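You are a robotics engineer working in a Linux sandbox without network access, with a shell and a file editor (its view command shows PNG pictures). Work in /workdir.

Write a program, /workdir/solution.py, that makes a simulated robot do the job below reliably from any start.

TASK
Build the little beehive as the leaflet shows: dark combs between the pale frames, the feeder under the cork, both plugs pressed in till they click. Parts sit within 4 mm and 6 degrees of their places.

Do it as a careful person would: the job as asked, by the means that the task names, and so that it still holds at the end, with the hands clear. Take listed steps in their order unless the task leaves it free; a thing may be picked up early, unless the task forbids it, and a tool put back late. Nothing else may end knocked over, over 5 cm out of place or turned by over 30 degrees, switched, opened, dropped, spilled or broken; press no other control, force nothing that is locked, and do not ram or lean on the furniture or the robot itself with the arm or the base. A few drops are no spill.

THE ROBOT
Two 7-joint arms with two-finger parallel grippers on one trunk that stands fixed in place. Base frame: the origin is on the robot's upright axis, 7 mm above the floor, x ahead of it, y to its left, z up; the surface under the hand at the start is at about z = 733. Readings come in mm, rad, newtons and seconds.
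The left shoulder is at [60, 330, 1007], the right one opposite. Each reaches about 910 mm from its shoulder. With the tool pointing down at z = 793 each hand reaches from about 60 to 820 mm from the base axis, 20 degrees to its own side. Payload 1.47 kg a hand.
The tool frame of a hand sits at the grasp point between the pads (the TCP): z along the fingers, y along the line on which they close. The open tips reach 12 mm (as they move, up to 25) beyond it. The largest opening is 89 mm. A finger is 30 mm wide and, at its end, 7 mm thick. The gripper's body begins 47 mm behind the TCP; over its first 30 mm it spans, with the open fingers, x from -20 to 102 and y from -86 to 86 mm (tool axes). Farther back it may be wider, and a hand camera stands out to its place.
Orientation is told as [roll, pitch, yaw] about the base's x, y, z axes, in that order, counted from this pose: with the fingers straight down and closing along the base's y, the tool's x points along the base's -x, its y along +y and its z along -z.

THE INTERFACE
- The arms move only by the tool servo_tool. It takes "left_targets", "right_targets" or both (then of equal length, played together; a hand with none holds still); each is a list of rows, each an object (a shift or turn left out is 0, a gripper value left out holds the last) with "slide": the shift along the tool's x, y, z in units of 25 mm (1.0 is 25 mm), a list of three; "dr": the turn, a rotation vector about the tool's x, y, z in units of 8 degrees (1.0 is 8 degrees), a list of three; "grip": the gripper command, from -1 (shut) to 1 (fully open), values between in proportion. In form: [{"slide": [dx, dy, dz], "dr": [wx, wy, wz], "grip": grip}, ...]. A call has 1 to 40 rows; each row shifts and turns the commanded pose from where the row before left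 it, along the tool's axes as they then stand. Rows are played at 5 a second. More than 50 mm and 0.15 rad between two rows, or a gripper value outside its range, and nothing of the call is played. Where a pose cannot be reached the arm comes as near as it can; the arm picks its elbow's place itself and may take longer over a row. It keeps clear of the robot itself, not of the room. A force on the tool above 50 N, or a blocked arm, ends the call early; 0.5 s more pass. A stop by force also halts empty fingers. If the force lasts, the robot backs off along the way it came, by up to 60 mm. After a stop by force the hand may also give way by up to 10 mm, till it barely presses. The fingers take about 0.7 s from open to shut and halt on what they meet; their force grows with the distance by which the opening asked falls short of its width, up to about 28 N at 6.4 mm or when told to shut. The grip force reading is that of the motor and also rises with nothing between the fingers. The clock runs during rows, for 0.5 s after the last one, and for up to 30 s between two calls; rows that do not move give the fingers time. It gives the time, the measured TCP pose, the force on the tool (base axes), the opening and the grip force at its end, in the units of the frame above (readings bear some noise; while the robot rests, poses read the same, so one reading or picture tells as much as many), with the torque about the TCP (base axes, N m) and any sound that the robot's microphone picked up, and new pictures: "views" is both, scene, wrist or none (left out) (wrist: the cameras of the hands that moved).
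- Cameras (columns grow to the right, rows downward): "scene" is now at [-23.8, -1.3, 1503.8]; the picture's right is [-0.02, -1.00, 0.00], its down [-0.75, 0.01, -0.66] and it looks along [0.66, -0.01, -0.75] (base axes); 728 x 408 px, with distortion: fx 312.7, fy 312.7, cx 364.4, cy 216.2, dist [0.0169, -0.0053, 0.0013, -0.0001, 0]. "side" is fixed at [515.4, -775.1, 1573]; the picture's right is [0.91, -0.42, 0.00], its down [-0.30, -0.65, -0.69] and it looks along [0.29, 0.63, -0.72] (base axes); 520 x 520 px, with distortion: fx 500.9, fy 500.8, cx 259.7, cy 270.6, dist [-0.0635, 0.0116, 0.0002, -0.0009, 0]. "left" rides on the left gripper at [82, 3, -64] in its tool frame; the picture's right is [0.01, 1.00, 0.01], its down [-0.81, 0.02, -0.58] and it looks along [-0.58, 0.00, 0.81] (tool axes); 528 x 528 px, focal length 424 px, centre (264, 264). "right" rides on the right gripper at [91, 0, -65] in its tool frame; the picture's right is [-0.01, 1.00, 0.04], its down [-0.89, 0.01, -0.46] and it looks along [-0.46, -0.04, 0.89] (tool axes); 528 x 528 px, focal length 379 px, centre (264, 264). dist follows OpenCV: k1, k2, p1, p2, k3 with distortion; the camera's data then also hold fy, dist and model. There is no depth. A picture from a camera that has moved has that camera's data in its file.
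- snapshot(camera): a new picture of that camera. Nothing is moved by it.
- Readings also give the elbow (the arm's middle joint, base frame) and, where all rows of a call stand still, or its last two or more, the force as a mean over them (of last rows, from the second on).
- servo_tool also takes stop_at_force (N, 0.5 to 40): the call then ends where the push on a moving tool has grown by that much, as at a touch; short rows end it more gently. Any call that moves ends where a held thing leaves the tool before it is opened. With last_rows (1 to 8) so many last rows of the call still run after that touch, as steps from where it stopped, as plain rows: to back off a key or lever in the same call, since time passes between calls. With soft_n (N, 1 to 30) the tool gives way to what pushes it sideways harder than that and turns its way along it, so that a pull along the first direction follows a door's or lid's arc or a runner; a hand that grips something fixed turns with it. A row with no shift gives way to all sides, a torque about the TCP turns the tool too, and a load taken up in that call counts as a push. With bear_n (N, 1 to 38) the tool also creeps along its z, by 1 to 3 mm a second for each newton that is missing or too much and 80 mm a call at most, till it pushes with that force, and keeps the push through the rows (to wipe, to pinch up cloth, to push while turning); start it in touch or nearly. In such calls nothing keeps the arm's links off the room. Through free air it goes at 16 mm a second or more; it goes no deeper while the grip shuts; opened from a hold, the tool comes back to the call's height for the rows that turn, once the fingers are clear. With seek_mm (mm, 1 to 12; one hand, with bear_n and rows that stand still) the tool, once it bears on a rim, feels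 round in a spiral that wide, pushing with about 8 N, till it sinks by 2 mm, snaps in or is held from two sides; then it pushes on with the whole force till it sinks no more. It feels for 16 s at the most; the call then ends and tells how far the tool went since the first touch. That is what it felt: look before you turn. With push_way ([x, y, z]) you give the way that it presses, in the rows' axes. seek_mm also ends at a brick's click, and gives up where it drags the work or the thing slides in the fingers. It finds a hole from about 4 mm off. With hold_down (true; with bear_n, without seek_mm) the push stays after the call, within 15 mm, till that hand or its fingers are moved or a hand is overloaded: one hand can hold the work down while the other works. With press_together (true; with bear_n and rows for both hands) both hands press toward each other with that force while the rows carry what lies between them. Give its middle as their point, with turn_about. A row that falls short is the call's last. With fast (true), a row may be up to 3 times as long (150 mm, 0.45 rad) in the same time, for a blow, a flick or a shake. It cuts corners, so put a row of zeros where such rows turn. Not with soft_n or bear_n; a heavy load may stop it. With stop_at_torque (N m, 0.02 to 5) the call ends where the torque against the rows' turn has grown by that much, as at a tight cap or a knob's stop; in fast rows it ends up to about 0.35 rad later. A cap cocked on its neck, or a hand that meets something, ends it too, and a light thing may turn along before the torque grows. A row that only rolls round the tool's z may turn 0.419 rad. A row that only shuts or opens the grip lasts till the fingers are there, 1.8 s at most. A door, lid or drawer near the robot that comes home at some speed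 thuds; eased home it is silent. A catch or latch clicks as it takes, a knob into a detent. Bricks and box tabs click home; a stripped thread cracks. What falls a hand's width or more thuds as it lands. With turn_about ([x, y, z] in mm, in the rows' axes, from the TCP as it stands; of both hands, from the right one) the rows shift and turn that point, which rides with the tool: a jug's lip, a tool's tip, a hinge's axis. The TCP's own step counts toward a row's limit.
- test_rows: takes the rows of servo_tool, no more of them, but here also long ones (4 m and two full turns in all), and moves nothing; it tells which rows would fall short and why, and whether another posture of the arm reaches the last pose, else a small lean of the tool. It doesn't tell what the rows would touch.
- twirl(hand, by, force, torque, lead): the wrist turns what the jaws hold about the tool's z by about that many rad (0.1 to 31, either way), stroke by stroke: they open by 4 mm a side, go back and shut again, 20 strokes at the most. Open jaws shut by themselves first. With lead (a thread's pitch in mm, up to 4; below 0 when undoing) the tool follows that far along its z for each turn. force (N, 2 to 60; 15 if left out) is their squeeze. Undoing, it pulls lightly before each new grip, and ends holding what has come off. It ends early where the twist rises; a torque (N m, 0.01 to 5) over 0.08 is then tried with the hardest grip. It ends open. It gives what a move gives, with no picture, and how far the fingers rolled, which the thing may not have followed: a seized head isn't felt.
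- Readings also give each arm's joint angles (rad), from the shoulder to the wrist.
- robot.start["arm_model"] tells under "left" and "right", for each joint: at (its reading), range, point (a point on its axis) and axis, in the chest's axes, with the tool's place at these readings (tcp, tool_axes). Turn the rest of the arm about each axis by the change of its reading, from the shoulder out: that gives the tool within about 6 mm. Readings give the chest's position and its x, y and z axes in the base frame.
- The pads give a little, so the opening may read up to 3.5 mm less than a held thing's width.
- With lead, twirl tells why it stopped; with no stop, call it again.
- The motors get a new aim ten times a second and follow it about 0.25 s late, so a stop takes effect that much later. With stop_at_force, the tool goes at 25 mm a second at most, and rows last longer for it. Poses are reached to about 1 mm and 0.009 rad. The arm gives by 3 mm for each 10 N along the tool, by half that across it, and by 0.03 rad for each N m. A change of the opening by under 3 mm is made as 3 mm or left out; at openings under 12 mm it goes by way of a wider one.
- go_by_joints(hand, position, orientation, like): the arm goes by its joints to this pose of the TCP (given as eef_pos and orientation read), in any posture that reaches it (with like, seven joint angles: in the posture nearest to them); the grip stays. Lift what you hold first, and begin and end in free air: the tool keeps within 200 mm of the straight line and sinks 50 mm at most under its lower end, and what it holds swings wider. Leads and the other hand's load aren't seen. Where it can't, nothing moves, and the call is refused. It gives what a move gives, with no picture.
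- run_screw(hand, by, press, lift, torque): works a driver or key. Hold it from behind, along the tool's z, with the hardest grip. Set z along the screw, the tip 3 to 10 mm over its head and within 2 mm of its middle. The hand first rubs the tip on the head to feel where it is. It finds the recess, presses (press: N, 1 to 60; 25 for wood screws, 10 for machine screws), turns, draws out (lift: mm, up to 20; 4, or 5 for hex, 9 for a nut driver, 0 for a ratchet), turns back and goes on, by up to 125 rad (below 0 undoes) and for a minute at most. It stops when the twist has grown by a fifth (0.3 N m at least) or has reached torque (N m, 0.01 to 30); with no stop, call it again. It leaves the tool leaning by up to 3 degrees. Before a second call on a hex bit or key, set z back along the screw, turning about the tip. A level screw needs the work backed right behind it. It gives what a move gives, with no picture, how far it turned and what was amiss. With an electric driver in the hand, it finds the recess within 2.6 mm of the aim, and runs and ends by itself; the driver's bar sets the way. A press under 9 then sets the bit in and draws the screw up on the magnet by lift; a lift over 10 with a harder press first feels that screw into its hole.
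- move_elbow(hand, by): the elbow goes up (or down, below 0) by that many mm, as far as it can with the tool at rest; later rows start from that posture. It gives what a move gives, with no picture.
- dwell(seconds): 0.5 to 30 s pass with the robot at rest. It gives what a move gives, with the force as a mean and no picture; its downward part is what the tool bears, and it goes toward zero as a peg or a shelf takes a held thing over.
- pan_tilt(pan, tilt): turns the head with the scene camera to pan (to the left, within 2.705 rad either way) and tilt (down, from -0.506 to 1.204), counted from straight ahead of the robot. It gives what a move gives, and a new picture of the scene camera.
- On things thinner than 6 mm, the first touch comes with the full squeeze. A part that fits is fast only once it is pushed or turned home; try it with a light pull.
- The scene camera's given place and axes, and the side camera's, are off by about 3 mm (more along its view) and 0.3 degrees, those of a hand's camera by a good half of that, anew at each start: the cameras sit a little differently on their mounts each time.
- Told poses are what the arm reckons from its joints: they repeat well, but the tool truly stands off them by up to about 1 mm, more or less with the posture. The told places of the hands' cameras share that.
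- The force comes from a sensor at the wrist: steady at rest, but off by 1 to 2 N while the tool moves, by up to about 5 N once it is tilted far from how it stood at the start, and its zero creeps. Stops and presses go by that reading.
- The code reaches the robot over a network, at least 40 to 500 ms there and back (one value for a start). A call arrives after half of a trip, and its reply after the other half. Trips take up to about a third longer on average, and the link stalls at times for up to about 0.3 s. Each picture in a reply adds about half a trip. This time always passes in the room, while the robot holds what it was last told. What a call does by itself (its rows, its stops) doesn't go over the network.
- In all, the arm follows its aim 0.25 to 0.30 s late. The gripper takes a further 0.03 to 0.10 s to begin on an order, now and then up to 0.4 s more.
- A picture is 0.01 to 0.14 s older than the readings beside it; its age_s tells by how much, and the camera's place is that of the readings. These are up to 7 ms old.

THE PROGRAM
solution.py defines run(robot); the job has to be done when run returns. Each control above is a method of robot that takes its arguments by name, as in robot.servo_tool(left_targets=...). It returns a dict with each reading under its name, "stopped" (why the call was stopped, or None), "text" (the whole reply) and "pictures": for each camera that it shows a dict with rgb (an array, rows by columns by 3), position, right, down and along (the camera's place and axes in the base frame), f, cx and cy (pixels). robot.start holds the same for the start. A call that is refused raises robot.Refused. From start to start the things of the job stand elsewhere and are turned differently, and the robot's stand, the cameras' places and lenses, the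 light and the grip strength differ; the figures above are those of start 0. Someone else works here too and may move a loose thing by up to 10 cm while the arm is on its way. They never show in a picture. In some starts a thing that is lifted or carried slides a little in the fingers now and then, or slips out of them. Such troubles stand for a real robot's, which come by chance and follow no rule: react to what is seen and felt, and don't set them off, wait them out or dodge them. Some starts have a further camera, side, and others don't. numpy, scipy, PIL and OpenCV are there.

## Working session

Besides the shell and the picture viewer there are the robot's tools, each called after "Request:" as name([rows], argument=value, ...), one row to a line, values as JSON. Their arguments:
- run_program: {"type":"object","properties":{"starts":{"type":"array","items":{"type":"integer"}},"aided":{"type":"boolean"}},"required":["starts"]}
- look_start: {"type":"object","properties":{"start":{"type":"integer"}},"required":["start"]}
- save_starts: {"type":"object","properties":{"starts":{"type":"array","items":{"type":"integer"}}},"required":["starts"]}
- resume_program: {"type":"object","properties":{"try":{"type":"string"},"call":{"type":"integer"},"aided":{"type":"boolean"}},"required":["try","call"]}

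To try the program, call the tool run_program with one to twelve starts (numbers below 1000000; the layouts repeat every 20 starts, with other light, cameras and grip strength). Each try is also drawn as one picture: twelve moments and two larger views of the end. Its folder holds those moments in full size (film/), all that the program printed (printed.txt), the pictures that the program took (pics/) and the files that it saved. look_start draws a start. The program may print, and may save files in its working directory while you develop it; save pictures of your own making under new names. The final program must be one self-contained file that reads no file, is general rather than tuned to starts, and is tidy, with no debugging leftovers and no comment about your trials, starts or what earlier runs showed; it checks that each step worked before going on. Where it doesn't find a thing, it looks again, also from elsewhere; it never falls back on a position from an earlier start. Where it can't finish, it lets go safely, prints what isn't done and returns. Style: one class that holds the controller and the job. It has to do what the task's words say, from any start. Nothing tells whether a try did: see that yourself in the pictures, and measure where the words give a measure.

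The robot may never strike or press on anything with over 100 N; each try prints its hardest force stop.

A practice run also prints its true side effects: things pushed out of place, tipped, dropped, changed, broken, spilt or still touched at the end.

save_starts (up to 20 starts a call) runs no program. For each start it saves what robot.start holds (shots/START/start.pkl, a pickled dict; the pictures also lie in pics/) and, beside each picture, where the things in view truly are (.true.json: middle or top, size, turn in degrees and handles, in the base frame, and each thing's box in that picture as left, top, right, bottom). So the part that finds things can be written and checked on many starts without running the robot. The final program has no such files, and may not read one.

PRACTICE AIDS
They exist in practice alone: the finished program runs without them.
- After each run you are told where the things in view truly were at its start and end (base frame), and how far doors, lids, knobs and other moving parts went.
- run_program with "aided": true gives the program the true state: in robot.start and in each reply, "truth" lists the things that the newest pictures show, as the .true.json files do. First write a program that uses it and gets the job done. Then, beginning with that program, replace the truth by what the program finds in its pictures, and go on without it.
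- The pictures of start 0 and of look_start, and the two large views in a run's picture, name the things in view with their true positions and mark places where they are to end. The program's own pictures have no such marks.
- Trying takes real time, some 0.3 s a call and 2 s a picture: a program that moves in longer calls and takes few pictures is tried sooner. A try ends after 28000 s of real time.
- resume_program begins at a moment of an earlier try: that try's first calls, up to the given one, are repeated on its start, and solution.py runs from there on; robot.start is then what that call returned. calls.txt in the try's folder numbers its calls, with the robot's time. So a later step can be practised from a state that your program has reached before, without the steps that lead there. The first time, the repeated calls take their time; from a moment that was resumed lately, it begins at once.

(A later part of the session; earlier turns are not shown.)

```bash
cd /workdir && cat src/10_geometry.py src/20_arm.py src/25_solids.py src/30_parts.py
```

```text
"""Builds the little beehive: floor, body, entrance slide, frames, feeder, crown board, plugs, roof.

Parts are found by fitting edge models to the pictures of the hand cameras. Lengths are in mm, angles
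in rad, and poses are 4 x 4 matrices in the base frame unless a name says otherwise.
"""
import contextlib
import functools
import itertools
from types import SimpleNamespace

import cv2
import numpy as np
from scipy import fft, ndimage
from scipy.spatial import KDTree
from scipy.spatial.transform import Rotation

HANDS = ("left", "right")
DEG = np.pi / 180
WIDEST = 89.0


# ---------------------------------------------------------------- poses

def shift(x=0.0, y=0.0, z=0.0):
    pose = np.eye(4)
    pose[:3, 3] = x, y, z
    return pose


def turn(x=0.0, y=0.0, z=0.0):
    """The turn by a rotation vector."""
    pose = np.eye(4)
    pose[:3, :3] = cv2.Rodrigues(np.array([x, y, z], float))[0]
    return pose


def twist(six):
    return shift(*six[:3]) @ turn(*six[3:6])


def flat(x, y, z, yaw=0.0):
    return shift(x, y, z) @ turn(z=yaw)


def inverse(pose):
    return np.linalg.inv(pose)


def apply(pose, points):
    return np.asarray(points, float) @ pose[:3, :3].T + pose[:3, 3]


def rotvec(pose):
    return Rotation.from_matrix(pose[:3, :3]).as_rotvec()


def yaw_of(pose):
    return np.arctan2(pose[1, 0] - pose[0, 1], pose[0, 0] + pose[1, 1])


def tilt_of(pose):
    return np.arccos(np.clip(pose[2, 2], -1, 1))


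def wrap(angle):
    return (angle + np.pi) % (2 * np.pi) - np.pi


def norm(vectors):
    return np.linalg.norm(vectors, axis=-1)


def unit(vectors):
    return vectors / (norm(vectors)[..., None] + 1e-9)


def apart(first, second):
    """Distance and angle between two poses."""
    return norm(first[:3, 3] - second[:3, 3]), norm(rotvec(inverse(first) @ second))


def between(first, second, share):
    pose = first @ turn(*share * rotvec(inverse(first) @ second))
    pose[:3, 3] += share * (second[:3, 3] - first[:3, 3])
    return pose


def steps_between(first, second, step):
    length, angle = apart(first, second)
    count = int(np.ceil(max(length / step, angle / min(0.11, 0.015 * step), 0.1)))
    return [between(first, second, (k + 1) / count) for k in range(count)]


TOOL_DOWN = np.diag([-1.0, 1.0, -1.0, 1.0])
X, Y, Z = np.eye(3)


def pointing(heading, lean=0.0):
    """Tool axes with the camera on the side of `heading` and the fingers leaning out that way."""
    return turn(z=heading + np.pi) @ turn(y=lean) @ TOOL_DOWN


# ---------------------------------------------------------------- arms

def spin(axis, angles):
    """Rotation matrices about y (axis 1) or z (axis 2)."""
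    i, j = (axis + 1) % 3, (axis + 2) % 3
    result = np.zeros(np.shape(angles) + (3, 3))
    result[..., axis, axis] = 1
    result[..., i, i] = result[..., j, j] = np.cos(angles)
    result[..., j, i] = np.sin(angles)
    result[..., i, j] = -np.sin(angles)
    return result


def make_arm(model, chest):
    """The links of an arm, whose joints turn about z and y in turn when all of them read zero."""
    pose, points, signs = np.eye(4), [], []
    for at, point, axis in zip(model["at"], np.array(model["point"]), np.array(model["axis"])):
        points.append(apply(pose, point))
        signs.append(np.sign(np.sum(pose[:3, :3] @ axis)))
        pose = pose @ shift(*point) @ turn(*-at * axis / norm(axis)) @ shift(*-point)
    in_plane = np.array([1.0, 0.0, 1.0])
    return SimpleNamespace(
        shoulder=points[0] + chest, signs=np.array(signs), limits=np.array(model["range"]),
        upper=(points[3] - points[0]) * in_plane, fore=(points[4] - points[3]) * in_plane,
        hand=(apply(pose, model["tcp"]) - points[4]) * in_plane,
        tool=np.round(pose[:3, :3] @ np.array(model["tool_axes"]).T))


def forward(arm, joints):
    """For rows of joint angles: the tool poses, and the middles of balls that cover the arm."""
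    angles = np.atleast_2d(joints) * arm.signs
    frames = list(itertools.accumulate((spin(2 - k % 2, angles[:, k]) for k in range(7)), np.matmul))
    elbow = arm.shoulder + frames[2] @ arm.upper
    bend = elbow + frames[3] @ (arm.fore * [1, 0, 0.2])
    wrist = elbow + frames[3] @ arm.fore
    tools = np.tile(np.eye(4), (len(angles), 1, 1))
    tools[:, :3, :3] = frames[6] @ arm.tool
    tools[:, :3, 3] = wrist + frames[5] @ arm.hand
    balls = [(arm.shoulder + elbow) / 2, elbow] + [bend + (wrist - bend) * k / 4 for k in range(5)]
    balls += [wrist + frames[5] @ [0, side, 0] for side in (-30, 30)]
    balls += [wrist + frames[5] @ (arm.hand * [1, 0, k]) for k in (0, 0.2, 0.4)]
    return tools, np.stack(balls, axis=1)


ARM_BALLS = np.array([70, 75, 60, 52, 52, 55, 52, 50, 50, 52, 48, 48.0])
GIVE = 0.75  # mm by which the tool lags its aim for each newton that it presses down with


def postures(arm, tool, margin=0.1):
    """The joint angles that reach a tool pose, with a cost for each, the easiest first."""
    q7 = np.tile(np.arange(-3.0, 3.0, 0.025), 2)
    branch = np.repeat([1, -1], len(q7) // 2)
    frame6 = tool[:3, :3] @ arm.tool.T @ spin(2, -q7)
    reach = tool[:3, 3] - frame6 @ arm.hand - arm.shoulder
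    upper, fore = norm(arm.upper), norm(arm.fore)
    cosine = (norm(reach) ** 2 - upper ** 2 - fore ** 2) / (2 * upper * fore)
    bend = np.arccos(np.clip(cosine, -1, 1))
    q4 = bend + np.arctan2(arm.upper[0], arm.upper[2]) - np.arctan2(arm.fore[0], arm.fore[2])
    in4 = spin(1, -q4) @ arm.upper + arm.fore
    in6 = np.einsum("nij,ni->nj", frame6, reach)
    ratio = in4[:, 2] / np.hypot(in6[:, 0], in6[:, 2])
    q6 = branch * np.arccos(np.clip(ratio, -1, 1)) - np.arctan2(in6[:, 0], in6[:, 2])
    in5 = np.einsum("nij,nj->ni", spin(1, q6), in6)
    q5 = np.arctan2(0, in4[:, 0]) - np.arctan2(in5[:, 1], in5[:, 0])
    frame3 = frame6 @ spin(1, -q6) @ spin(2, -q5) @ spin(1, -q4)
    q1 = np.arctan2(frame3[:, 1, 2], frame3[:, 0, 2])
    q2 = np.arccos(np.clip(frame3[:, 2, 2], -1, 1))
    q3 = np.arctan2(frame3[:, 2, 1], -frame3[:, 2, 0])
    back = np.abs(q3) > np.pi / 2
    q1, q2, q3 = q1 + np.pi * back, np.where(back, -q2, q2), q3 + np.pi * back
    joints = wrap(np.stack([q1, q2, q3, q4, q5, q6, q7], axis=1)) * arm.signs
    room = np.minimum(joints - arm.limits[:, 0], arm.limits[:, 1] - joints).min(axis=1)
    swivel = np.arcsin(np.clip(frame3[:, 2, 1], -1, 1))
    level = np.cross([0, 0, 1], reach)
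    elbow_up = np.sum(frame3[:, :, 1] * level, axis=1) / norm(level)
    cost = (swivel ** 2 + 2 * (1 - elbow_up) + 0.25 * joints[:, 4] ** 2 + 0.15 * joints[:, 2] ** 2
            + 12 * np.maximum(0.45 - room, 0) ** 2 + 6 * np.maximum(0.7 - bend, 0) ** 2)
    good = np.flatnonzero((bend > 2 * margin) & (np.abs(ratio) < 1) & (room > margin) & (elbow_up > 0.2))
    order = good[np.argsort(cost[good])]
    return joints[order], cost[order]


def legs(arm, start, end):
    """Postures that cut a move by the joints into legs so straight that the robot seeks no way of its own."""
    places = forward(arm, np.linspace(start, end, 11))[0][:, :3, 3]
    chord = np.linspace(places[0], places[-1], 11)
    if norm(places - chord).max() < 130 and places[:, 2].min() > chord[:, 2].min() - 30:
        return [end]
    return legs(arm, start, (start + end) / 2) + legs(arm, (start + end) / 2, end)


def follow(arm, joints, tools):
    """The postures in which an arm passes through tool poses by the least change of its joints."""
    path = []
    for tool in tools:
        for _ in range(2):
            poses = forward(arm, joints + 1e-4 * np.eye(8, 7, -1))[0]
            errors = np.c_[(tool - poses)[:, :3, 3] / 300,
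                           Rotation.from_matrix((tool @ inverse(poses))[:, :3, :3]).as_rotvec()]
            slopes = (errors[0] - errors[1:]) / 1e-4
            joints = joints + slopes @ np.linalg.solve(slopes.T @ slopes + 1e-3 * np.eye(6), errors[0])
        path.append(joints)


# ---------------------------------------------------------------- solids made of boxes

def unhidden(eye, points, solids):
    """Which points the eye sees past the solids, each a pose and its boxes."""
    def crossed(start, rays, boxes):
        ends = (boxes[:, :, :, None] - start[:, None]) / (rays.T + 1e-9)
        enter, leave = ends.min(axis=1).max(axis=1), ends.max(axis=1).min(axis=1)
        return ((enter < leave) & (enter < 1) & (leave > 0)).any(axis=0)

    seen = np.ones(len(points), bool)
    for pose, boxes in solids:
        back = np.linalg.inv(pose)
        start, rays = apply(back, eye), (points - eye) @ back[:3, :3].T
        near = seen & crossed(start, rays, bounds(boxes)[None])
        if near.any():
            seen[near] = ~crossed(start, rays[near], boxes + [[0.3], [-0.3]])
    return seen


def bounds(boxes):
    return np.array([boxes[:, 0].min(axis=0), boxes[:, 1].max(axis=0)])


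def corners_of(boxes):
    return np.array(list(itertools.product(*bounds(boxes).T)))


def lowest(poses, boxes):
    """The height of a solid's lowest corner."""
    return np.min(poses[..., 2, None, None, :3] * boxes, axis=-2).sum(axis=-1).min(axis=-1) + poses[..., 2, 3]


def separation(poses, boxes, other_pose, other_boxes):
    """For each of a solid's poses, at least how far it stays from another solid (below zero: overlap)."""
    relative = inverse(other_pose) @ np.reshape(poses, (-1, 4, 4))
    own = relative[:, :3, :3].transpose(0, 2, 1)
    crossed = np.cross(own[:, :, None], np.eye(3)).reshape(-1, 9, 3) + 1e-9
    axes = np.hstack([own, np.broadcast_to(np.eye(3), own.shape), crossed / norm(crossed)[..., None]])
    axes = axes.transpose(0, 2, 1)
    middles = (boxes.mean(axis=1) @ own + relative[:, None, :3, 3]) @ axes
    radii = (boxes[:, 1] - boxes[:, 0]) / 2 @ np.abs(own @ axes)
    other_middles = other_boxes.mean(axis=1) @ axes
    other_radii = (other_boxes[:, 1] - other_boxes[:, 0]) / 2 @ np.abs(axes)
    gaps = np.abs(middles[:, :, None] - other_middles[:, None]) - radii[:, :, None] - other_radii[:, None]
    return gaps.max(axis=3).min(axis=(1, 2))


def distance(points, pose, boxes):
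    """How far points lie outside a solid."""
    local = apply(inverse(pose), points)[..., None, :]
    return norm(local - np.clip(local, boxes[:, 0], boxes[:, 1])).min(axis=-1)


# ---------------------------------------------------------------- shapes
# Each shape has its origin in the middle of its underside. The hive's front is at -y.
# The sizes are nominal: the kit's own scale is measured.

def blocks(x, y, z, mirror=""):
    """Boxes (low and high corner) from three ranges; one number stands for a range about zero."""
    box = np.array([(-span, span) if np.isscalar(span) else span for span in (x, y, z)], float).T
    signs = itertools.product((1, -1)[:1 + ("x" in mirror)], (1, -1)[:1 + ("y" in mirror)], (1,))
    return [np.sort(box * sign, axis=0) for sign in signs]


def line(start, end, step=8.0):
    """Pieces of an edge: rows of a middle and a vector along the piece."""
    start, span = np.array(start, float), np.subtract(end, start)
    count = max(2, round(norm(span) / step))
    return [np.r_[start + span * (k + 0.5) / count, span / count] for k in range(count)]


def circle(x, z, radius, count=24):
    angles = np.arange(count) * 2 * np.pi / count
    piece = np.pi * radius / count
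    return [np.array([x + radius * c, radius * s, z, -piece * s, piece * c, 0])
            for c, s in zip(np.cos(angles), np.sin(angles))]


def outline(boxes, step=8.0):
    """The pieces of the edges that a solid made of these boxes has."""
    solid, pieces = np.array(boxes), {}
    for box, axis, sides in itertools.product(solid, range(3), itertools.product((0, 1), repeat=2)):
        across = [(axis + 1) % 3, (axis + 2) % 3]
        ends = box.copy()
        ends[:, across] = box[sides, across]
        around = np.zeros((4, 1, 3))
        around[:, 0, across] = list(itertools.product((-0.2, 0.2), repeat=2))
        for piece in line(*ends, step) if norm(ends[1] - ends[0]) > 4 else ():
            probes = piece[:3] + around
            if ((probes > solid[:, 0]) & (probes < solid[:, 1])).all(axis=2).any(axis=1).sum() % 2:
                pieces[(axis,) + tuple(np.round(piece[:3] / np.where(piece[3:], 2.5, 0.5)))] = piece
    return list(pieces.values())


def shape(boxes, marks=(), step=8.0, symmetry=1):
    """A solid of boxes, with further edges marked on it."""
    return SimpleNamespace(boxes=np.array(boxes), edges=np.array(outline(boxes, step) + list(marks)),
                           profile=(), symmetry=symmetry)


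def turned(*profile):
    """A round solid, from the radius and height of its profile's corners."""
    boxes = [box for (wide, bottom), (narrow, top) in zip(profile, profile[1:]) if top > bottom + 3
             for angle in np.radians([15, 35, 55, 75])
             for box in blocks(*min(wide, narrow) * np.array([np.cos(angle), np.sin(angle)]), (bottom, top))]
    return SimpleNamespace(boxes=np.array(boxes), edges=np.zeros((0, 6)),
                           profile=np.array([(0, 0), *profile, (0, profile[-1][1])]), symmetry=0)


def resized(form, scale):
    return SimpleNamespace(boxes=form.boxes * scale, edges=form.edges * scale,
                           profile=np.multiply(form.profile, scale), symmetry=form.symmetry)


def edges_from(form, eye):
    """The pieces of a shape's edges and outlines that face an eye, which is given in the shape's axes."""
    edges = [form.edges]
    for before, here, after in zip(form.profile, form.profile[1:], form.profile[2:]):
        ring = np.array(circle(0, here[1], here[0], 32))
        sight = np.c_[ring[:, :2] @ eye[:2] / here[0], np.full(len(ring), eye[2])] - here
        normals = np.array([here - before, after - here])[:, ::-1] * [1, -1]
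        edges.append(ring[(sight @ normals.T > 0).any(axis=1)])
        if here[0] == after[0] < norm(eye[:2]):
            for side in (-1, 1):
                around = turn(z=np.arctan2(eye[1], eye[0]) + side * np.arccos(here[0] / norm(eye[:2])))
                edges.append(line(*apply(around, np.insert([here, after], 1, 0, axis=1)), 1.5))
    edges = np.vstack(edges)
    return edges[unhidden(eye, edges[:, :3], [(np.eye(4), form.boxes)])]


FLOOR_TOP, CLEAT_X, CLEAT_TOP, SEAT_Y = 21.4, 100.0, 29.6, 15.0
RIM_TOP, LEDGE_TOP, REBATE_TOP, WALL_X, WALL_Y = 118.2, 112.2, 102.0, 111.8, 73.2
SLOT_PITCH, RACK_PITCH, FRAME_TOP, LUG = 34.6, 45.43, 99.0, 9.0
RAIL_TOP, GROOVE_Y, GUIDE_TOP, SLIDE_TOP = 105.4, -83.05, 29.5, 56.8
CROWN_TOP, BATTEN_X, BATTEN_TOP, CORK_X = 5.1, 44.5, 18.9, 86.4
PLUG_STEM, CORK_STEM, PLUG_DEPTH, CORK_DEPTH = 12.3, 7.1, 10.8, 4.9
ROOF_TOP, HANDLE_TOP, ROOF_SKIRT = 44.5, 67.0, 15.0
WALL_GAP = 55.0
RACK_SEATS = [shift((k - 2.5) * RACK_PITCH, 0, RAIL_TOP + LUG - FRAME_TOP) for k in range(6)]


def make_shapes():
    teeth = [box for k in range(4) for box in
             blocks((k * SLOT_PITCH - 5.5, k * SLOT_PITCH + 5.5), (67.1, 74), (100, 112), "xy")]
    body = (blocks(117.8, (73.1, 79.4), (100, RIM_TOP), "y") + blocks(117.8, (67.1, 79.4), (9, REBATE_TOP), "y")
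            + blocks((111.7, 117.8), 79.4, (100, RIM_TOP), "x") + blocks((105.8, 117.8), 79.4, (0, LEDGE_TOP), "x")
            + blocks(110, (67.1, 79.4), (0, 12)) + blocks((20, 110), (-79.4, -67.1), (0, 12), "x")
            + blocks((30.7, 36.7), (-86.9, -79), (0, GUIDE_TOP), "x")
            + blocks((24.5, 36.7), (-89.6, -86.7), (0, 26.7), "x") + teeth)
    bar = blocks(9.5, 72.2, (FRAME_TOP - LUG, FRAME_TOP))
    frame = bar + blocks(8, (53.9, 59.1), (0, 95), "y") + blocks(8, 59.1, (0, 6)) + blocks(5, 55, (3, 95))
    feeder = (blocks(9.5, (47.5, 72.1), (FRAME_TOP - LUG, FRAME_TOP), "y") + blocks(12.9, 59, (0, 87.6))
              + blocks((6.5, 9.5), 59, (85, FRAME_TOP), "x") + blocks(9.5, (47.5, 59), (85, FRAME_TOP), "y"))

    def seams(at):
        return [piece for y in (-at, at) for piece in line((-9.5, y, FRAME_TOP), (9.5, y, FRAME_TOP), 4)]

    rack = (blocks(140.5, 79, (0, 5)) + blocks(138.4, (64.8, 77), (89, 103.5), "y")
            + blocks((122.8, 138.4), (64.8, 77), (0, 100), "xy"))
    return dict(
        floor=shape(blocks(117.0, 93.7, (0, 19.5)) + blocks((95.3, 104.7), (-50, 80), (FLOOR_TOP, 27.3), "x")),
        body=shape(body),
        slide=shape(blocks(29.75, 3, (0, SLIDE_TOP)), step=4, symmetry=2),
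        pale=shape(frame, step=5, symmetry=2),
        dark=shape(frame, seams(60.8), step=5, symmetry=2),
        feeder=shape(feeder, seams(59), step=5, symmetry=2),
        crown=shape(blocks(110.8, 72.4, (0, CROWN_TOP)) + blocks((38.7, 50.2), 49.1, (1, BATTEN_TOP), "x"),
                    circle(0, CROWN_TOP, 6.7) + circle(CORK_X, CROWN_TOP, 12.1)),
        plug=turned((5.2, 0), (6.4, 1.5), (6.4, PLUG_STEM), (10.8, PLUG_STEM), (10.8, 22.9), (9.5, 24.5)),
        cork=turned((10.8, 0), (11.9, 1.5), (11.9, CORK_STEM), (16.9, CORK_STEM), (16.9, 16.5), (15.4, 18.5)),
        roof=shape(blocks(128, 89.3, (40, ROOF_TOP)) + blocks(127, 88.2, (0, 42))
                   + blocks(43.6, 8.5, (42, 65.6)), symmetry=2),
        rack=shape(rack, symmetry=2),
        full_rack=shape(rack + [box + seat[:3, 3] for seat in RACK_SEATS for box in bar], symmetry=2),
        leaflet=shape(blocks((0, 340), 212, (-60, 2)), step=100),
        wall=shape(blocks((WALL_GAP, 400), 1500, (-700, 1200)), step=1000),
        holder=shape(blocks((-124.3, 43.6), 21.4, (0, 13.2)), circle(-99, 13.2, 12.5), step=5))


SHAPES = make_shapes()


def tip_of(gap):
    """How far the finger tips reach beyond the TCP."""
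    return np.interp(gap, [0, 20, 40, 60, 89], [24.1, 24.9, 23.7, 20.7, 12.1])


def finger_boxes(gap):
    tip, side = tip_of(gap), gap / 2
    return np.array(blocks(15.5, (side, side + 7), (tip - 40, tip - 2.5), "y")
                    + blocks(13, (side, side + 7), (tip - 5, tip), "y")
                    + blocks(8.5, (side, side + 14.5), (tip - 45, tip - 9.5), "y")
                    + blocks(13, (side - 2, side + 20), (tip - 58, tip - 40), "y"))


def finger_marks():
    """The outline of the wide open fingers as the hand's camera sees it, in the tool's axes."""
    ends = (((-10.5, 44.4, 10.6), (11.5, 44.4, 10.6)), ((-14.5, 44.4, -19), (-14.5, 44.4, 7.5)),
            ((15.75, 51.35, 2), (15.75, 51.35, 9)), ((15.75, 47, 9.7), (15.75, 50.4, 9.7)),
            ((9.05, 57.4, -24), (9.05, 57.4, -2.5)))
    marks = [piece for pair in ends for side in (-1, 1) for piece in line(*np.multiply(pair, [1, side, 1]), 3)]
    return shape(blocks(1, 1, (-101, -100)), marks)


def gripper_boxes(gap, camera):
    return np.array([*finger_boxes(gap), *blocks(15, 55 + 0.37 * gap, (-75, -36)), *blocks(21, 55, (-80, -45)),
                     *blocks(38, 55, (-190, -75)), *blocks((-60, 0), 18, (-115, -67)),
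                     *blocks((0, camera[0]), 8, (-140, camera[2] - 10)), camera + [[-18, -24, -36], [30, 24, 10]]])


# Tests on the two colour contrasts: red against green, and yellow against blue.
TINTS = dict(slide=lambda red, yellow: (red < -0.12) & (yellow < 0.05),
             feeder=lambda red, yellow: (red < -0.15) & (yellow > -0.25),
             plug=lambda red, yellow: red - 0.5 * yellow > 0.6)
```

```bash
cd /workdir && cat src/35_grips.py src/40_vision.py src/45_cloud.py
```

```text
# ---------------------------------------------------------------- the leaflet's steps, and how to hold each part

def slot(number):
    """A frame's place in the body, a little toward the middle so that a finger fits beside an outer one."""
    return shift((number - 2.5) * SLOT_PITCH * 0.99, 0, REBATE_TOP + LUG - FRAME_TOP)


# In the leaflet's order: each part with the part that takes it, and its place there.
STEPS = {
    "body": ("floor", shift(0, SEAT_Y, FLOOR_TOP)),
    "slide": ("body", shift(0, GROOVE_Y, 0)),
    "pale 1": ("body", slot(0)),
    "dark 1": ("body", slot(1)),
    "dark 2": ("body", slot(2)),
    "dark 3": ("body", slot(3)),
    "pale 2": ("body", slot(4)),
    "feeder": ("body", slot(5)),
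    "crown": ("body", shift(0, 0, LEDGE_TOP + 0.7)),
    "plug": ("crown", shift(0, 0, CROWN_TOP - PLUG_DEPTH)),
    "cork": ("crown", shift(CORK_X, 0, CROWN_TOP - CORK_DEPTH)),
    "roof": ("body", shift(0, 0, RIM_TOP - ROOF_SKIRT)),
}
FRAMES, PLUGS, SIDED = ("pale", "dark", "feeder"), ("plug", "cork"), ("floor", "body", "crown", "holder")

# How far a part comes straight up to be free, and how far over its seat it meets the tight fit.
RISE = dict(floor=45, body=55, slide=60, crown=40, plug=50, cork=50, roof=50, **dict.fromkeys(FRAMES, 125))
ENTRY = dict(body=CLEAT_TOP - FLOOR_TOP, slide=GUIDE_TOP, crown=RIM_TOP - LEDGE_TOP, plug=PLUG_DEPTH, cork=CORK_DEPTH,
             roof=ROOF_SKIRT, **dict.fromkeys(FRAMES, RIM_TOP - REBATE_TOP))


def search_pattern(kind):
    """The shifts at which a part is tried on its seat, as far apart as its play there allows."""
    steps = dict(body=(1.5, 2.5), slide=(1.3, 0.9), roof=(2.5, 2.5), **dict.fromkeys(FRAMES, (3.0, 1.2)))
    grid = np.multiply(list(itertools.product(range(-3, 4), repeat=2)), steps.get(kind, (1.0, 1.0)))
    return [np.eye(4)] + [shift(*point) for point in sorted(grid, key=norm)[:21]]


def pinch(point, heading, lean, depth, width, play, cost=0.0):
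    """A grip on what ends at `point` on top, the fingers reaching `depth` below it and opening by `play`."""
    tool = pointing(heading * DEG, lean * DEG)
    corner = 4 + 9 * np.cos(lean * DEG) + 11.5 * abs(np.sin(lean * DEG))
    tool = shift(*point) @ shift(z=corner - depth) @ tool @ shift(z=13 - tip_of(width))
    return SimpleNamespace(tool=tool, width=width, opening=width + play, final=True,
                           cost=cost + (lean / 45) ** 2 + (lean < 0))


def grips_for(kind, s):
    """The ways to hold an upright part of a kit of scale s."""
    leans = (0, 15, 25, 35, 45, 55, -12)
    if kind == "floor":
        return [pinch((side * CLEAT_X * s, SEAT_Y * s, CLEAT_TOP * s), heading, lean, 8.2 * s, 10 * s, 24)
                for side in (-1, 1) for heading in (-90, 90) for lean in leans]
    if kind == "body":
        walls = [((x, side * WALL_Y * s), heading, abs(x) / 12)
                 for side in (-1, 1) for heading in (0, 180) for x in (0, -25, 25)]
        walls += [((side * WALL_X * s, 0), heading, 2.5) for side in (-1, 1) for heading in (-90, 90)]
        return [pinch((*place, RIM_TOP * s), heading, lean, min(38, 52 - lean / 2), 12.2 * s, 22, cost)
                for place, heading, cost in walls for lean in leans]
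    if kind == "slide":
        return [pinch((0, side * (16.7 - 2.2 * s), SLIDE_TOP * s), 90 * side, -8, 21 * s, 59.5 * s, 12, side / 2)
                for side in (-1, 1)]
    if kind in FRAMES:
        return [pinch((0, 0, FRAME_TOP * s), heading, lean, depth, 19 * s, play, cost + lean / 8)
                for depth, play, cost in ((8.5 if kind == "feeder" else 13, 11, 0), (8, 5, 3))
                for heading in (-90, 90) for lean in (0, 6, 12, 20, 30)]
    if kind == "crown":
        return [pinch((side * BATTEN_X * s, y, BATTEN_TOP * s), heading, lean, 12 * s, 11.5 * s, 22, abs(y) / 15)
                for side in (-1, 1) for y in (0, -30, 30) for heading in (-90, 90) for lean in leans]
    if kind == "roof":
        spans = [(x, 0, 17.6 * s, abs(x) / 8) for x in (0, -20, 20)] + [(0, 90, 89.2 * s, 4)]
        return [pinch((x, 0, HANDLE_TOP * s), heading + back, lean, 20 * s, width, min(22, WIDEST - width), cost)
                for x, heading, width, cost in spans if width < WIDEST - 0.5 for back in (0, 180) for lean in leans]
    (radius, neck), (_, top) = SHAPES[kind].profile[[4, -1]] * s
    return [pinch((0, 0, top), heading, lean, top - neck - 1.8, 2 * radius, 13, lean / 6)
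            for heading in range(0, 360, 15) for lean in (0, 20, 35, 50)]


def bites(point, inward, closing, width, depth, angles=(0,), offsets=(0,), cost=1.0):
    """Grips whose tips come along `inward`, turned about `closing` by some angles, to `depth` past a point."""
    grips = []
    for angle, offset, side in itertools.product(angles, offsets, (-1, 1)):
        tool = shift(*point)
        tool[:3, :3] = np.transpose([np.cross(side * closing, inward), side * closing, inward])
        grips.append(SimpleNamespace(tool=tool @ turn(y=angle * DEG) @ shift(offset, 0, depth - tip_of(width)),
                                     width=width, opening=width + 14, final=False, cost=cost))
    return grips


def grips_for_fallen(kind, s):
    """More ways to hold a part. Those that are not final serve only to stand it up again."""
    fan, grips = range(-60, 61, 20), []
    if kind in FRAMES:
        for inward, share in itertools.product((Y, -Y, Z, -Z), (0, -0.7, 0.7)):
            point = (Z - inward + share * np.cross(X, inward)) * [0, 59, FRAME_TOP / 2]
            grips += bites(point * s, inward, X, (25.8 if kind == "feeder" else 17.5) * s, 20, fan, cost=1 + abs(share))
        for end, face, (lean, beyond) in itertools.product((Y, -Y), (X, -X), ((-18, 18), (0, 18), (16, 21), (32, 26))):
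            grips += bites(end * (59.1 * s + beyond) + (FRAME_TOP - LUG / 2) * s * Z,
                           unit(face + end * np.tan(lean * DEG)), Z, LUG * s, 6 - abs(lean) / 5, cost=1 + abs(lean) / 15)
    elif kind == "slide":
        for inward in (X, -X, Z, -Z):
            grips += bites((Z - inward) * SLIDE_TOP / 2 * s, inward, Y, 6 * s, 14, fan)
        for quarter, face, heading, lean in itertools.product(range(4), (-90, 90), (-90, 90), (-25, 0, 25, 40, 55)):
            grip = pinch((0, 0, 3 * s), heading, lean, 5.5 * s, (59.5, SLIDE_TOP)[quarter % 2] * s, 14)
            edge = shift(z=SLIDE_TOP / 2 * s) @ turn(y=quarter * np.pi / 2) @ shift(z=19.4 * s)
            grip.tool, grip.final = edge @ turn(x=face * DEG) @ grip.tool, quarter == 0
            grips.append(grip)
    elif kind in PLUGS:
        (stem, _), (head, neck), (_, top) = SHAPES[kind].profile[3:6] * s
        rings = [((neck + top) / 2, head)] + [(neck / 2 - 1, stem)] * (kind == "plug")
        for yaw, (z, radius) in itertools.product(range(0, 360, 30), rings):
            grips += bites(z * Z, *turn(z=yaw * DEG)[:2, :3], 2 * radius, 4.5,
                           (-58, -32, 0, 32, 58), (-12, -8, -3, 3, 8, 12))
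    return grips


def touches(pose, point, depth):
    """The ways to bring the shut fingers to `depth` below a point, as grips on a part that has a certain pose."""
    grips = [pinch(point, heading, lean, depth, 0, 0, lean / 10)
             for heading in range(0, 360, 30) for lean in (0, 20, 35, 50, 62)]
    for grip in grips:
        grip.tool = inverse(pose) @ grip.tool
    return grips


def sides_of(part):
    """Points along the upper edges of a part's upright sides, as it lies, each with the level way into that side."""
    sides = []
    for box, (way, along, up) in itertools.product(part.form.boxes, itertools.permutations((X, Y, Z))):
        rise = up @ part.pose[2, :3]
        for sign, share in itertools.product((-1, 1), (0, -0.4, 0.4)) if abs(rise) > 0.7 else ():
            point = box.mean(axis=0) + (share * along + (np.sign(rise) * up - sign * way) / 2) * np.ptp(box, axis=0)
            side = np.array([apply(part.pose, point), unit(sign * part.pose[:3, :3] @ way * [1, 1, 0])])
            if not any(np.all(norm(side - other) < (12, 0.5)) for other in sides):
                sides.append(side)
    return sides


def pushed(part, point, way, step):
    """The poses through which a part slides and turns, step by step, till a pushing finger would slip off its side."""
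    corners = apply(part.pose, corners_of(part.form.boxes)) * [1, 1, 0]
    middle, poses = corners.mean(axis=0), [part.pose]
    lever, radius = point * [1, 1, 0] - middle, 0.9 * norm(corners - middle).mean()
    while len(poses) < 25:
        angles = np.cross(lever, step) / (radius ** 2 + lever @ lever)
        slide = step - np.cross(angles, lever)
        if unit(slide) @ way < 0.9:
            break
        poses.append(shift(*middle + slide) @ turn(*angles) @ shift(*-middle) @ poses[-1])
        middle, (lever, way) = middle + slide, apply(turn(*angles), [lever, way])
    return np.array(poses)


def way_out(grip, tool):
    """The direction in which open fingers come off a part."""
    return unit(Z - tool[2, 1] * tool[:3, 1]) if grip.final else -tool[:3, 2]


def like_turns(part):
    """The turns about its upright axis that leave a part looking the same."""
    return np.linspace(0, 2 * np.pi, part.form.symmetry or 12, endpoint=False)


def rests_of(part):
    """The ways in which a part stays put on a level top, from the upright one on."""
    turns = dict(slide=(90 * Y, -90 * Y), plug=(69 * Y, 90 * Y, 180 * Y), cork=(90 * Y, 180 * Y),
                 **dict.fromkeys(FRAMES, (81.7 * X, -81.7 * X)))
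    points = np.vstack([*map(corners_of, part.form.boxes[:, None]), *((r, 0, z) for r, z in part.form.profile)])
    rests = [np.eye(4)] + [turn(*angles * DEG) for angles in turns.get(part.kind, ())]
    return [shift(z=-apply(rest, points)[:, 2].min()) @ rest for rest in rests]


# ---------------------------------------------------------------- pictures

def make_view(picture):
    """A picture as brightness and two colour contrasts, on a log scale, with its camera's stated pose."""
    stated = shift(*picture["position"])
    axes = np.transpose([picture["right"], picture["down"], picture["along"]])
    stated[:3, :3] = Rotation.from_matrix(axes).as_matrix()
    mix = np.float32([[1 / 3, 1 / 3, 1 / 3], [1.4, -1.4, 0], [0.5, 0.5, -1]])
    image = cv2.GaussianBlur(np.log(picture["rgb"] + np.float32(20)) @ mix.T, (0, 0), 0.6)
    return SimpleNamespace(image=image, stated=stated, pose=stated, f=picture["f"], edges=None,
                           centre=np.array([picture["cx"], picture["cy"]]) - 0.5)


def project(view, points):
    """Pixels of points given in the camera's axes."""
    return points[..., :2] / np.maximum(points[..., 2:], 1.0) * view.f + view.centre


def in_picture(view, pixels, border=4):
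    return ((pixels > border) & (pixels < np.array(view.image.shape[1::-1]) - border)).all(axis=-1)


def sample(view, pixels):
    return cv2.remap(view.image, np.float32(pixels), None, cv2.INTER_CUBIC, borderMode=cv2.BORDER_REPLICATE)


def colours_at(views, points):
    """The middling colour of each point over the views that show it."""
    pixels = [project(view, apply(inverse(view.pose), points)) for view in views]
    colours = np.array([sample(view, where[None])[0] for view, where in zip(views, pixels)])
    seen = np.array([in_picture(view, where) & unhidden(view.pose[:3, 3], points, [view.fingers])
                     for view, where in zip(views, pixels)])
    return np.ma.median(np.ma.array(colours, mask=np.repeat(~seen[..., None], 3, axis=2)), axis=0).filled(np.nan)


def visible_edges(view, form, to_camera, solids):
    """The pieces of a shape's edges and outlines that the camera can see."""
    edges = edges_from(form, np.linalg.inv(to_camera)[:3, 3])
    edges = edges[in_picture(view, project(view, apply(to_camera, edges[:, :3])))]
    return edges[unhidden(view.pose[:3, 3], apply(view.pose @ to_camera, edges[:, :3]), solids)]


def trace(view, edges, to_camera):
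    """For edge pieces: their pixels, their extents and normals in the picture, and how far they
    move along the normal for a change of each entry of the matrix to_camera."""
    points = apply(to_camera, edges[:, :3])
    pixels = project(view, points)
    along = project(view, apply(to_camera, edges[:, :3] + edges[:, 3:])) - pixels
    length = norm(along)[:, None] + 1e-9
    normals = along[:, ::-1] * [1, -1] / length
    pull = np.c_[normals * view.f, -np.sum(normals * (pixels - view.centre), axis=1)] / points[:, 2:]
    slopes = pull[:, :, None] * np.c_[edges[:, :3], np.ones(len(edges))][:, None, :]
    return pixels, along * np.minimum(1, 10 / length), normals, slopes.reshape(-1, 12)


def edge_peaks(view, pixels, along, normals, reach):
    """Edges across each piece, in half pixels out to `reach`: their strengths (0 to 1) and exact offsets."""
    steps = np.arange(-2 * reach - 2, 2 * reach + 3, dtype=np.float32) / 2
    across = np.float32(pixels[:, None] + normals[:, None] * steps[:, None])
    colours = sum(sample(view, across + np.float32(share * along[:, None])) for share in (-0.375, -0.125, 0.125, 0.375))
    slope = norm(colours[:, 2:] - colours[:, :-2]) / 4
    before, here, after = slope[:, :-2], slope[:, 1:-1], slope[:, 2:]
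    strengths = np.where((here > before) & (here >= after), here ** 2 / (here ** 2 + 0.035 ** 2), 0)
    offsets = steps[2:-2] + 0.25 * (after - before) / np.maximum(2 * here - before - after, 1e-6)
    return strengths, offsets


def best_shift(strengths, slopes, reach):
    """Searches at random, ever more finely, for the parameters that put most pieces on edges."""
    random = np.random.default_rng(0)
    chosen = random.permutation(len(slopes))[:500]
    count = slopes.shape[1]
    stiffness = 2 * count * slopes.T @ slopes / len(slopes)
    strengths, slopes = strengths[chosen], np.float32(slopes[chosen])
    guesses = np.vstack([np.zeros(count), random.normal(size=(1500, count)) * random.uniform(0.2, 1.4, (1500, 1))])
    for blur in np.geomspace(max(reach / 8, 1.2), 0.8, 5):
        soft = strengths
        for k in range(int(5 * blur)):
            soft = np.maximum(soft, cv2.dilate(soft, np.ones((1, 3))) * np.float32(np.exp(-(2 * k + 1) / (8 * blur ** 2))))
        columns = np.clip(2 * (np.float32(guesses) @ slopes.T + reach) + 0.5, 0, 4 * reach).astype(np.int32)
        scores = soft[np.arange(len(soft)), columns].mean(axis=1) - 0.004 * norm(guesses) ** 2
        best = guesses[np.argsort(-scores)[:25]]
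        spread = np.linalg.cholesky(np.linalg.inv(stiffness / blur ** 2 + 8 * np.eye(count)))
        guesses = np.vstack([best, np.repeat(best, 30, axis=0) + random.normal(size=(750, count)) @ spread.T])
    return best[0]


def fit(sights, place, count, reaches=(60, 8, 3, 3)):
    """Fits `count` parameters, each in units of its expected spread, to the edges in pictures.

    A sight is a view, a shape and the solids that may hide it; place(parameters) gives each
    sight's matrix from shape to camera. The result's quality is the share of the pieces that lie on
    edges; weakest is that share for the direction of change that the edges bear out least.
    """
    values = np.zeros(count)
    for reach in reaches:
        matrices = np.array(place(values))
        changes = np.stack([np.array(place(values + 1e-3 * one)) - matrices for one in np.eye(count)], axis=-1)
        traces = []
        for index, ((view, form, solids), matrix) in enumerate(zip(sights, matrices)):
            edges = visible_edges(view, form, matrix, solids)
            if len(edges):
                *where, slopes = trace(view, edges, matrix)
                traces.append((index, view, where, slopes @ changes[index, :3].reshape(12, count) * 1e3))
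        if not traces:
            return SimpleNamespace(values=values, pieces=0.0, quality=0.0, weakest=0.0)
        slopes = np.vstack([item[3] for item in traces])
        reach = int(min(reach, 3 + 2.2 * np.percentile(norm(slopes), 90)))
        strengths, offsets = np.hstack([edge_peaks(view, *where, reach) for _, view, where, _ in traces])
        sizes = np.minimum(1, np.concatenate([norm(item[2][1]) for item in traces]) / 1.5)
        strengths = strengths * np.float32(sizes[:, None])
        searched = reach > 3 and count <= 8
        step = best_shift(strengths, slopes, reach) if searched else np.zeros(count)
        rows = np.arange(len(slopes))
        for width in np.geomspace(1 if searched else reach / 3, 0.5, 6):
            misses = offsets - (slopes @ step)[:, None]
            merits = strengths / (1 + (misses / (2 * width)) ** 2) ** 2
            nearest = merits.argmax(axis=1)
            weights, misses = merits[rows, nearest], misses[rows, nearest]
            normal = slopes.T @ (slopes * weights[:, None]) + np.eye(count)
            step = step + np.linalg.solve(normal, slopes.T @ (weights * misses) - values - step)
        values = values + step
    ideal = slopes.T @ (slopes * sizes[:, None]) + np.eye(count)
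    return SimpleNamespace(values=values, pieces=sizes.sum(), quality=weights.sum() / (sizes.sum() + 8),
                           weakest=np.linalg.eigvals(np.linalg.solve(ideal, normal)).real.min())


def is_sure(result, weakest=0.2):
    return result.quality > 0.36 and result.weakest > weakest


# ---------------------------------------------------------------- maps of the table

# Poses of the left hand that show its half of the table: x, y, z, heading and lean.
SURVEY = ((520, 300, 1040, -110, -5), (600, 60, 1040, -60, 0), (450, 150, 1200, 0, 30), (660, 110, 1210, 0, 32),
          (680, 400, 1210, 0, 32), (700, 300, 1040, 0, 60), (620, 420, 1040, 80, 0), (430, 480, 1200, 10, 30))
CELL = 4.0
GRID = np.stack(np.meshgrid(100 + CELL * np.arange(288), -800 + CELL * np.arange(400), indexing="ij"), axis=-1)


def picture_edges(view):
    """A picture's edge pixels: their mask, their strengths, and rays through each and through the next along it."""
    if view.edges is None:
        dx, dy = (cv2.Scharr(view.image, cv2.CV_32F, k, 1 - k) / 32 for k in (1, 0))
        mask = cv2.Canny(np.int16(2000 * dx), np.int16(2000 * dy), 30, 70, L2gradient=True) > 0
        double = np.sum((dx + 1j * dy) ** 2, axis=2)
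        power, angles = np.abs(double[mask]), np.angle(ndimage.gaussian_filter(double, 1.5)[mask]) / 2
        pixels = np.argwhere(mask)[:, ::-1] - view.centre
        rays = np.insert([pixels, pixels + np.c_[-np.sin(angles), np.cos(angles)]], 2, view.f, axis=2)
        view.edges = SimpleNamespace(mask=mask, strengths=power / (power + 0.035 ** 2), rays=rays)
    return view.edges


def edge_map(views, height):
    """The pictures' edges cast on a level plane, as complex numbers with twice their direction."""
    total, seen = 0, 0.7
    for view in views:
        edges = picture_edges(view)
        rays = edges.rays @ view.pose[:3, :3].T
        eye = view.pose[:3, 3]
        start, end = (eye[:2] - GRID[0, 0] + rays[..., :2] * (height - eye[2]) / np.minimum(rays[..., 2:], -1)) / CELL
        piece = (end - start) @ [1, 1j]
        cells = np.round(start).astype(int)
        inside = ((cells >= 0) & (cells < GRID.shape[:2])).all(axis=1)
        field = np.zeros(GRID.shape[:2], np.complex64)
        np.add.at(field, tuple(cells[inside].T), (edges.strengths * piece ** 2 / np.abs(piece))[inside])
        field = cv2.GaussianBlur(field.view(np.float32).reshape(GRID.shape), (0, 0), 0.9) @ np.complex64([1, 1j])
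        total = total + field / np.maximum(np.abs(field), 0.3)
        coarse = apply(inverse(view.pose), np.insert(GRID[::4, ::4], 2, height, axis=2))
        seen = seen + in_picture(view, project(view, coarse))
    return total / np.kron(seen, np.ones((4, 4)))


def likely_places(maps, edges, yaws):
    """Where level edge pieces match the edge maps: rows of x, y, yaw and score, the best first.

    maps(height) gives the Fourier transform of the edge map at a height over the table.
    """
    edges = edges[np.abs(edges[:, 5]) < 0.3 * norm(edges[:, 3:])]
    levels = 3 * np.round(edges[:, 2] / 3)
    pieces = edges[:, 3] + 1j * edges[:, 4]
    weights = pieces ** 2 / np.abs(pieces) / np.abs(pieces).sum()
    found = []
    for yaw in yaws:
        cells = np.round(apply(turn(z=yaw), edges[:, :3])[:, :2] / CELL).astype(int)
        product = 0
        for level in np.unique(levels):
            template = np.zeros(GRID.shape[:2], np.complex64)
            np.add.at(template, tuple(cells[levels == level].T), weights[levels == level] * np.exp(2j * yaw))
            product = product + maps(level) * np.conj(fft.fft2(template))
        scores = np.float32(fft.ifft2(product).real)
        peaks = (scores == cv2.dilate(scores, np.ones((5, 5)))) & (scores >= 0.3 * scores.max())
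        found.append(np.c_[GRID[peaks], np.full(peaks.sum(), yaw), scores[peaks]])
    found = np.vstack(found)
    return found[np.argsort(-found[:, 3])[:20000]]


def edges_from_above(form, rest):
    """The pieces of a resting shape that a view from above shows, in the axes of the table."""
    edges = edges_from(form, apply(inverse(rest), [0, 0, 600]))
    return np.c_[apply(rest, edges[:, :3]), edges[:, 3:] @ rest[:3, :3].T]

# ---------------------------------------------------------------- edges in space, for things that have fallen

def edges_in_space(views, heights):
    """The edges on which several views agree, at these heights: rows of a point and a direction."""
    fields, found = [], []
    for view in views:
        edges = picture_edges(view)
        planes = np.zeros_like(view.image)
        planes[edges.mask] = unit(np.cross(*edges.rays)) @ view.pose[:3, :3].T
        far, nearest = ndimage.distance_transform_edt(~edges.mask, return_indices=True)
        fields.append(planes[tuple(nearest)] * np.float32(np.exp(-far ** 2 / 5))[..., None])
    for view, own in zip(views, fields):
        eye, rays = view.pose[:3, 3], unit(view.edges.rays[0]) @ view.pose[:3, :3].T
        chosen = np.flatnonzero(rays[:, 2] < -0.3)[::3]
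        rays = rays[chosen]
        depths = np.float32((heights - eye[2]) / rays[:, 2:])
        # An edge's direction lies in the plane through its ray, so it is a complex number there.
        basis = np.complex64(np.cross(own[view.edges.mask][chosen], rays) + 1j * rays)
        support = total = double = 0
        for other, field in zip(views, fields):
            if other is not view:
                back = inverse(other.pose)
                points = np.float32(apply(back, eye)) + depths[..., None] * np.float32(rays @ back[:3, :3].T)[:, None]
                planes = cv2.remap(field, np.float32(project(other, points)), None, cv2.INTER_NEAREST)
                across = np.einsum("nhk,nk->nh", planes, basis) ** 2
                support = support + np.einsum("nhk,nhk->nh", planes, planes)
                total, double = total + np.abs(across), double + across
        scores = support - 25 * (total - np.abs(double))
        best = np.arange(len(rays)), scores.argmax(axis=1)
        directions = (basis * np.exp(-0.5j * np.angle(double[best]))[:, None]).imag
        found.append(np.c_[eye + depths[best][:, None] * rays, directions][scores[best] > 2])
    return np.vstack(found)


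def main_axes(ways, weights, way, random):
    """Square axes, one of them near `way`, along which many edges run; and which edges do."""
    across = np.abs(ways @ way) < 0.15
    if across.sum() < 8:
        return None, None
    support = (np.abs(ways[across] @ ways[across].T) > 0.99) @ weights[across] * random.uniform(0.5, 1, across.sum())
    axes = Rotation.align_vectors([way, ways[across][support.argmax()]], np.eye(3)[:2])[0].as_matrix()
    along = np.abs(ways @ axes).max(axis=1) > 0.98
    return Rotation.align_vectors(ways[along], np.round(ways[along] @ axes), weights[along])[0], along


def poses_on_edges(edges, form):
    """Poses, the best first, in which a shape made of boxes accounts for many of the edges in space."""
    def labelled(points, ways):
        return np.c_[points, 1000 * np.abs(ways).argmax(axis=1)]

    random, tree = np.random.default_rng(0), KDTree(edges[:, :3])
    model = KDTree(labelled(form.edges[:, :3], form.edges[:, 3:]))
    lengths = sum(1.0 * (tree.query(edges[:, :3] + k * edges[:, 3:])[0] < 1.5 + abs(k) / 20) for k in range(-20, 21, 4))
    found = []
    for seed in random.choice(edges, 60, p=lengths ** 5 / np.sum(lengths ** 5)) if len(edges) else ():
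        near = norm(edges[:, :3] - seed[:3]) < 0.75 * norm(np.ptp(bounds(form.boxes), axis=0))
        near = random.permutation(np.flatnonzero(near))[:4000]
        axes, along = main_axes(edges[near, 3:], lengths[near] ** 2, seed[3:], random)
        if axes is None:
            continue
        points, ways = np.hsplit(edges[near][along], 2)
        some, starts = random.choice(len(points), 80), []
        for rotation in (axes * Rotation.create_group("O")).as_rotvec():
            local = labelled(*apply(turn(*-rotation), [points[some], ways[some]]))
            votes = (local[:, None] - model.data)[local[:, 3:] == model.data[:, 3]]
            _, first, counts = np.unique(votes // 6 @ [1, 1e3, 1e6, 0], return_index=True, return_counts=True)
            votes = votes[first[np.argsort(-counts)[:6]]]
            scores = np.sum(1 / (1 + (model.query(local - votes[:, None])[0] / 5) ** 2), axis=1)
            starts.append((scores.max(), turn(*rotation) @ shift(*votes[scores.argmax(), :3])))
        for _, pose in sorted(starts, key=lambda start: -start[0])[:4]:
            for width in (5, 5, 4, 4, 3, 3, 3):
                far, index = model.query(labelled(apply(inverse(pose), points), ways @ pose[:3, :3]))
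                weights = 1 / (1 + (far / width) ** 2) ** 2
                pairs = np.array([points, form.edges[index, :3]])
                middles = np.average(pairs, axis=1, weights=weights)
                rotation = Rotation.align_vectors(*pairs - middles[:, None], weights)[0].as_rotvec()
                pose = shift(*middles[0]) @ turn(*rotation) @ shift(*-middles[1])
            found.append((np.sum(np.sqrt(np.bincount(index, weights ** 2))), pose))
    poses = []
    for _, pose in sorted(found, key=lambda item: -item[0]):
        if all(norm(apply(pose - other, [(0, 0, 0), (0, 0, 60)])).max() > 8 for other in poses):
            poses.append(pose)
    return poses
```

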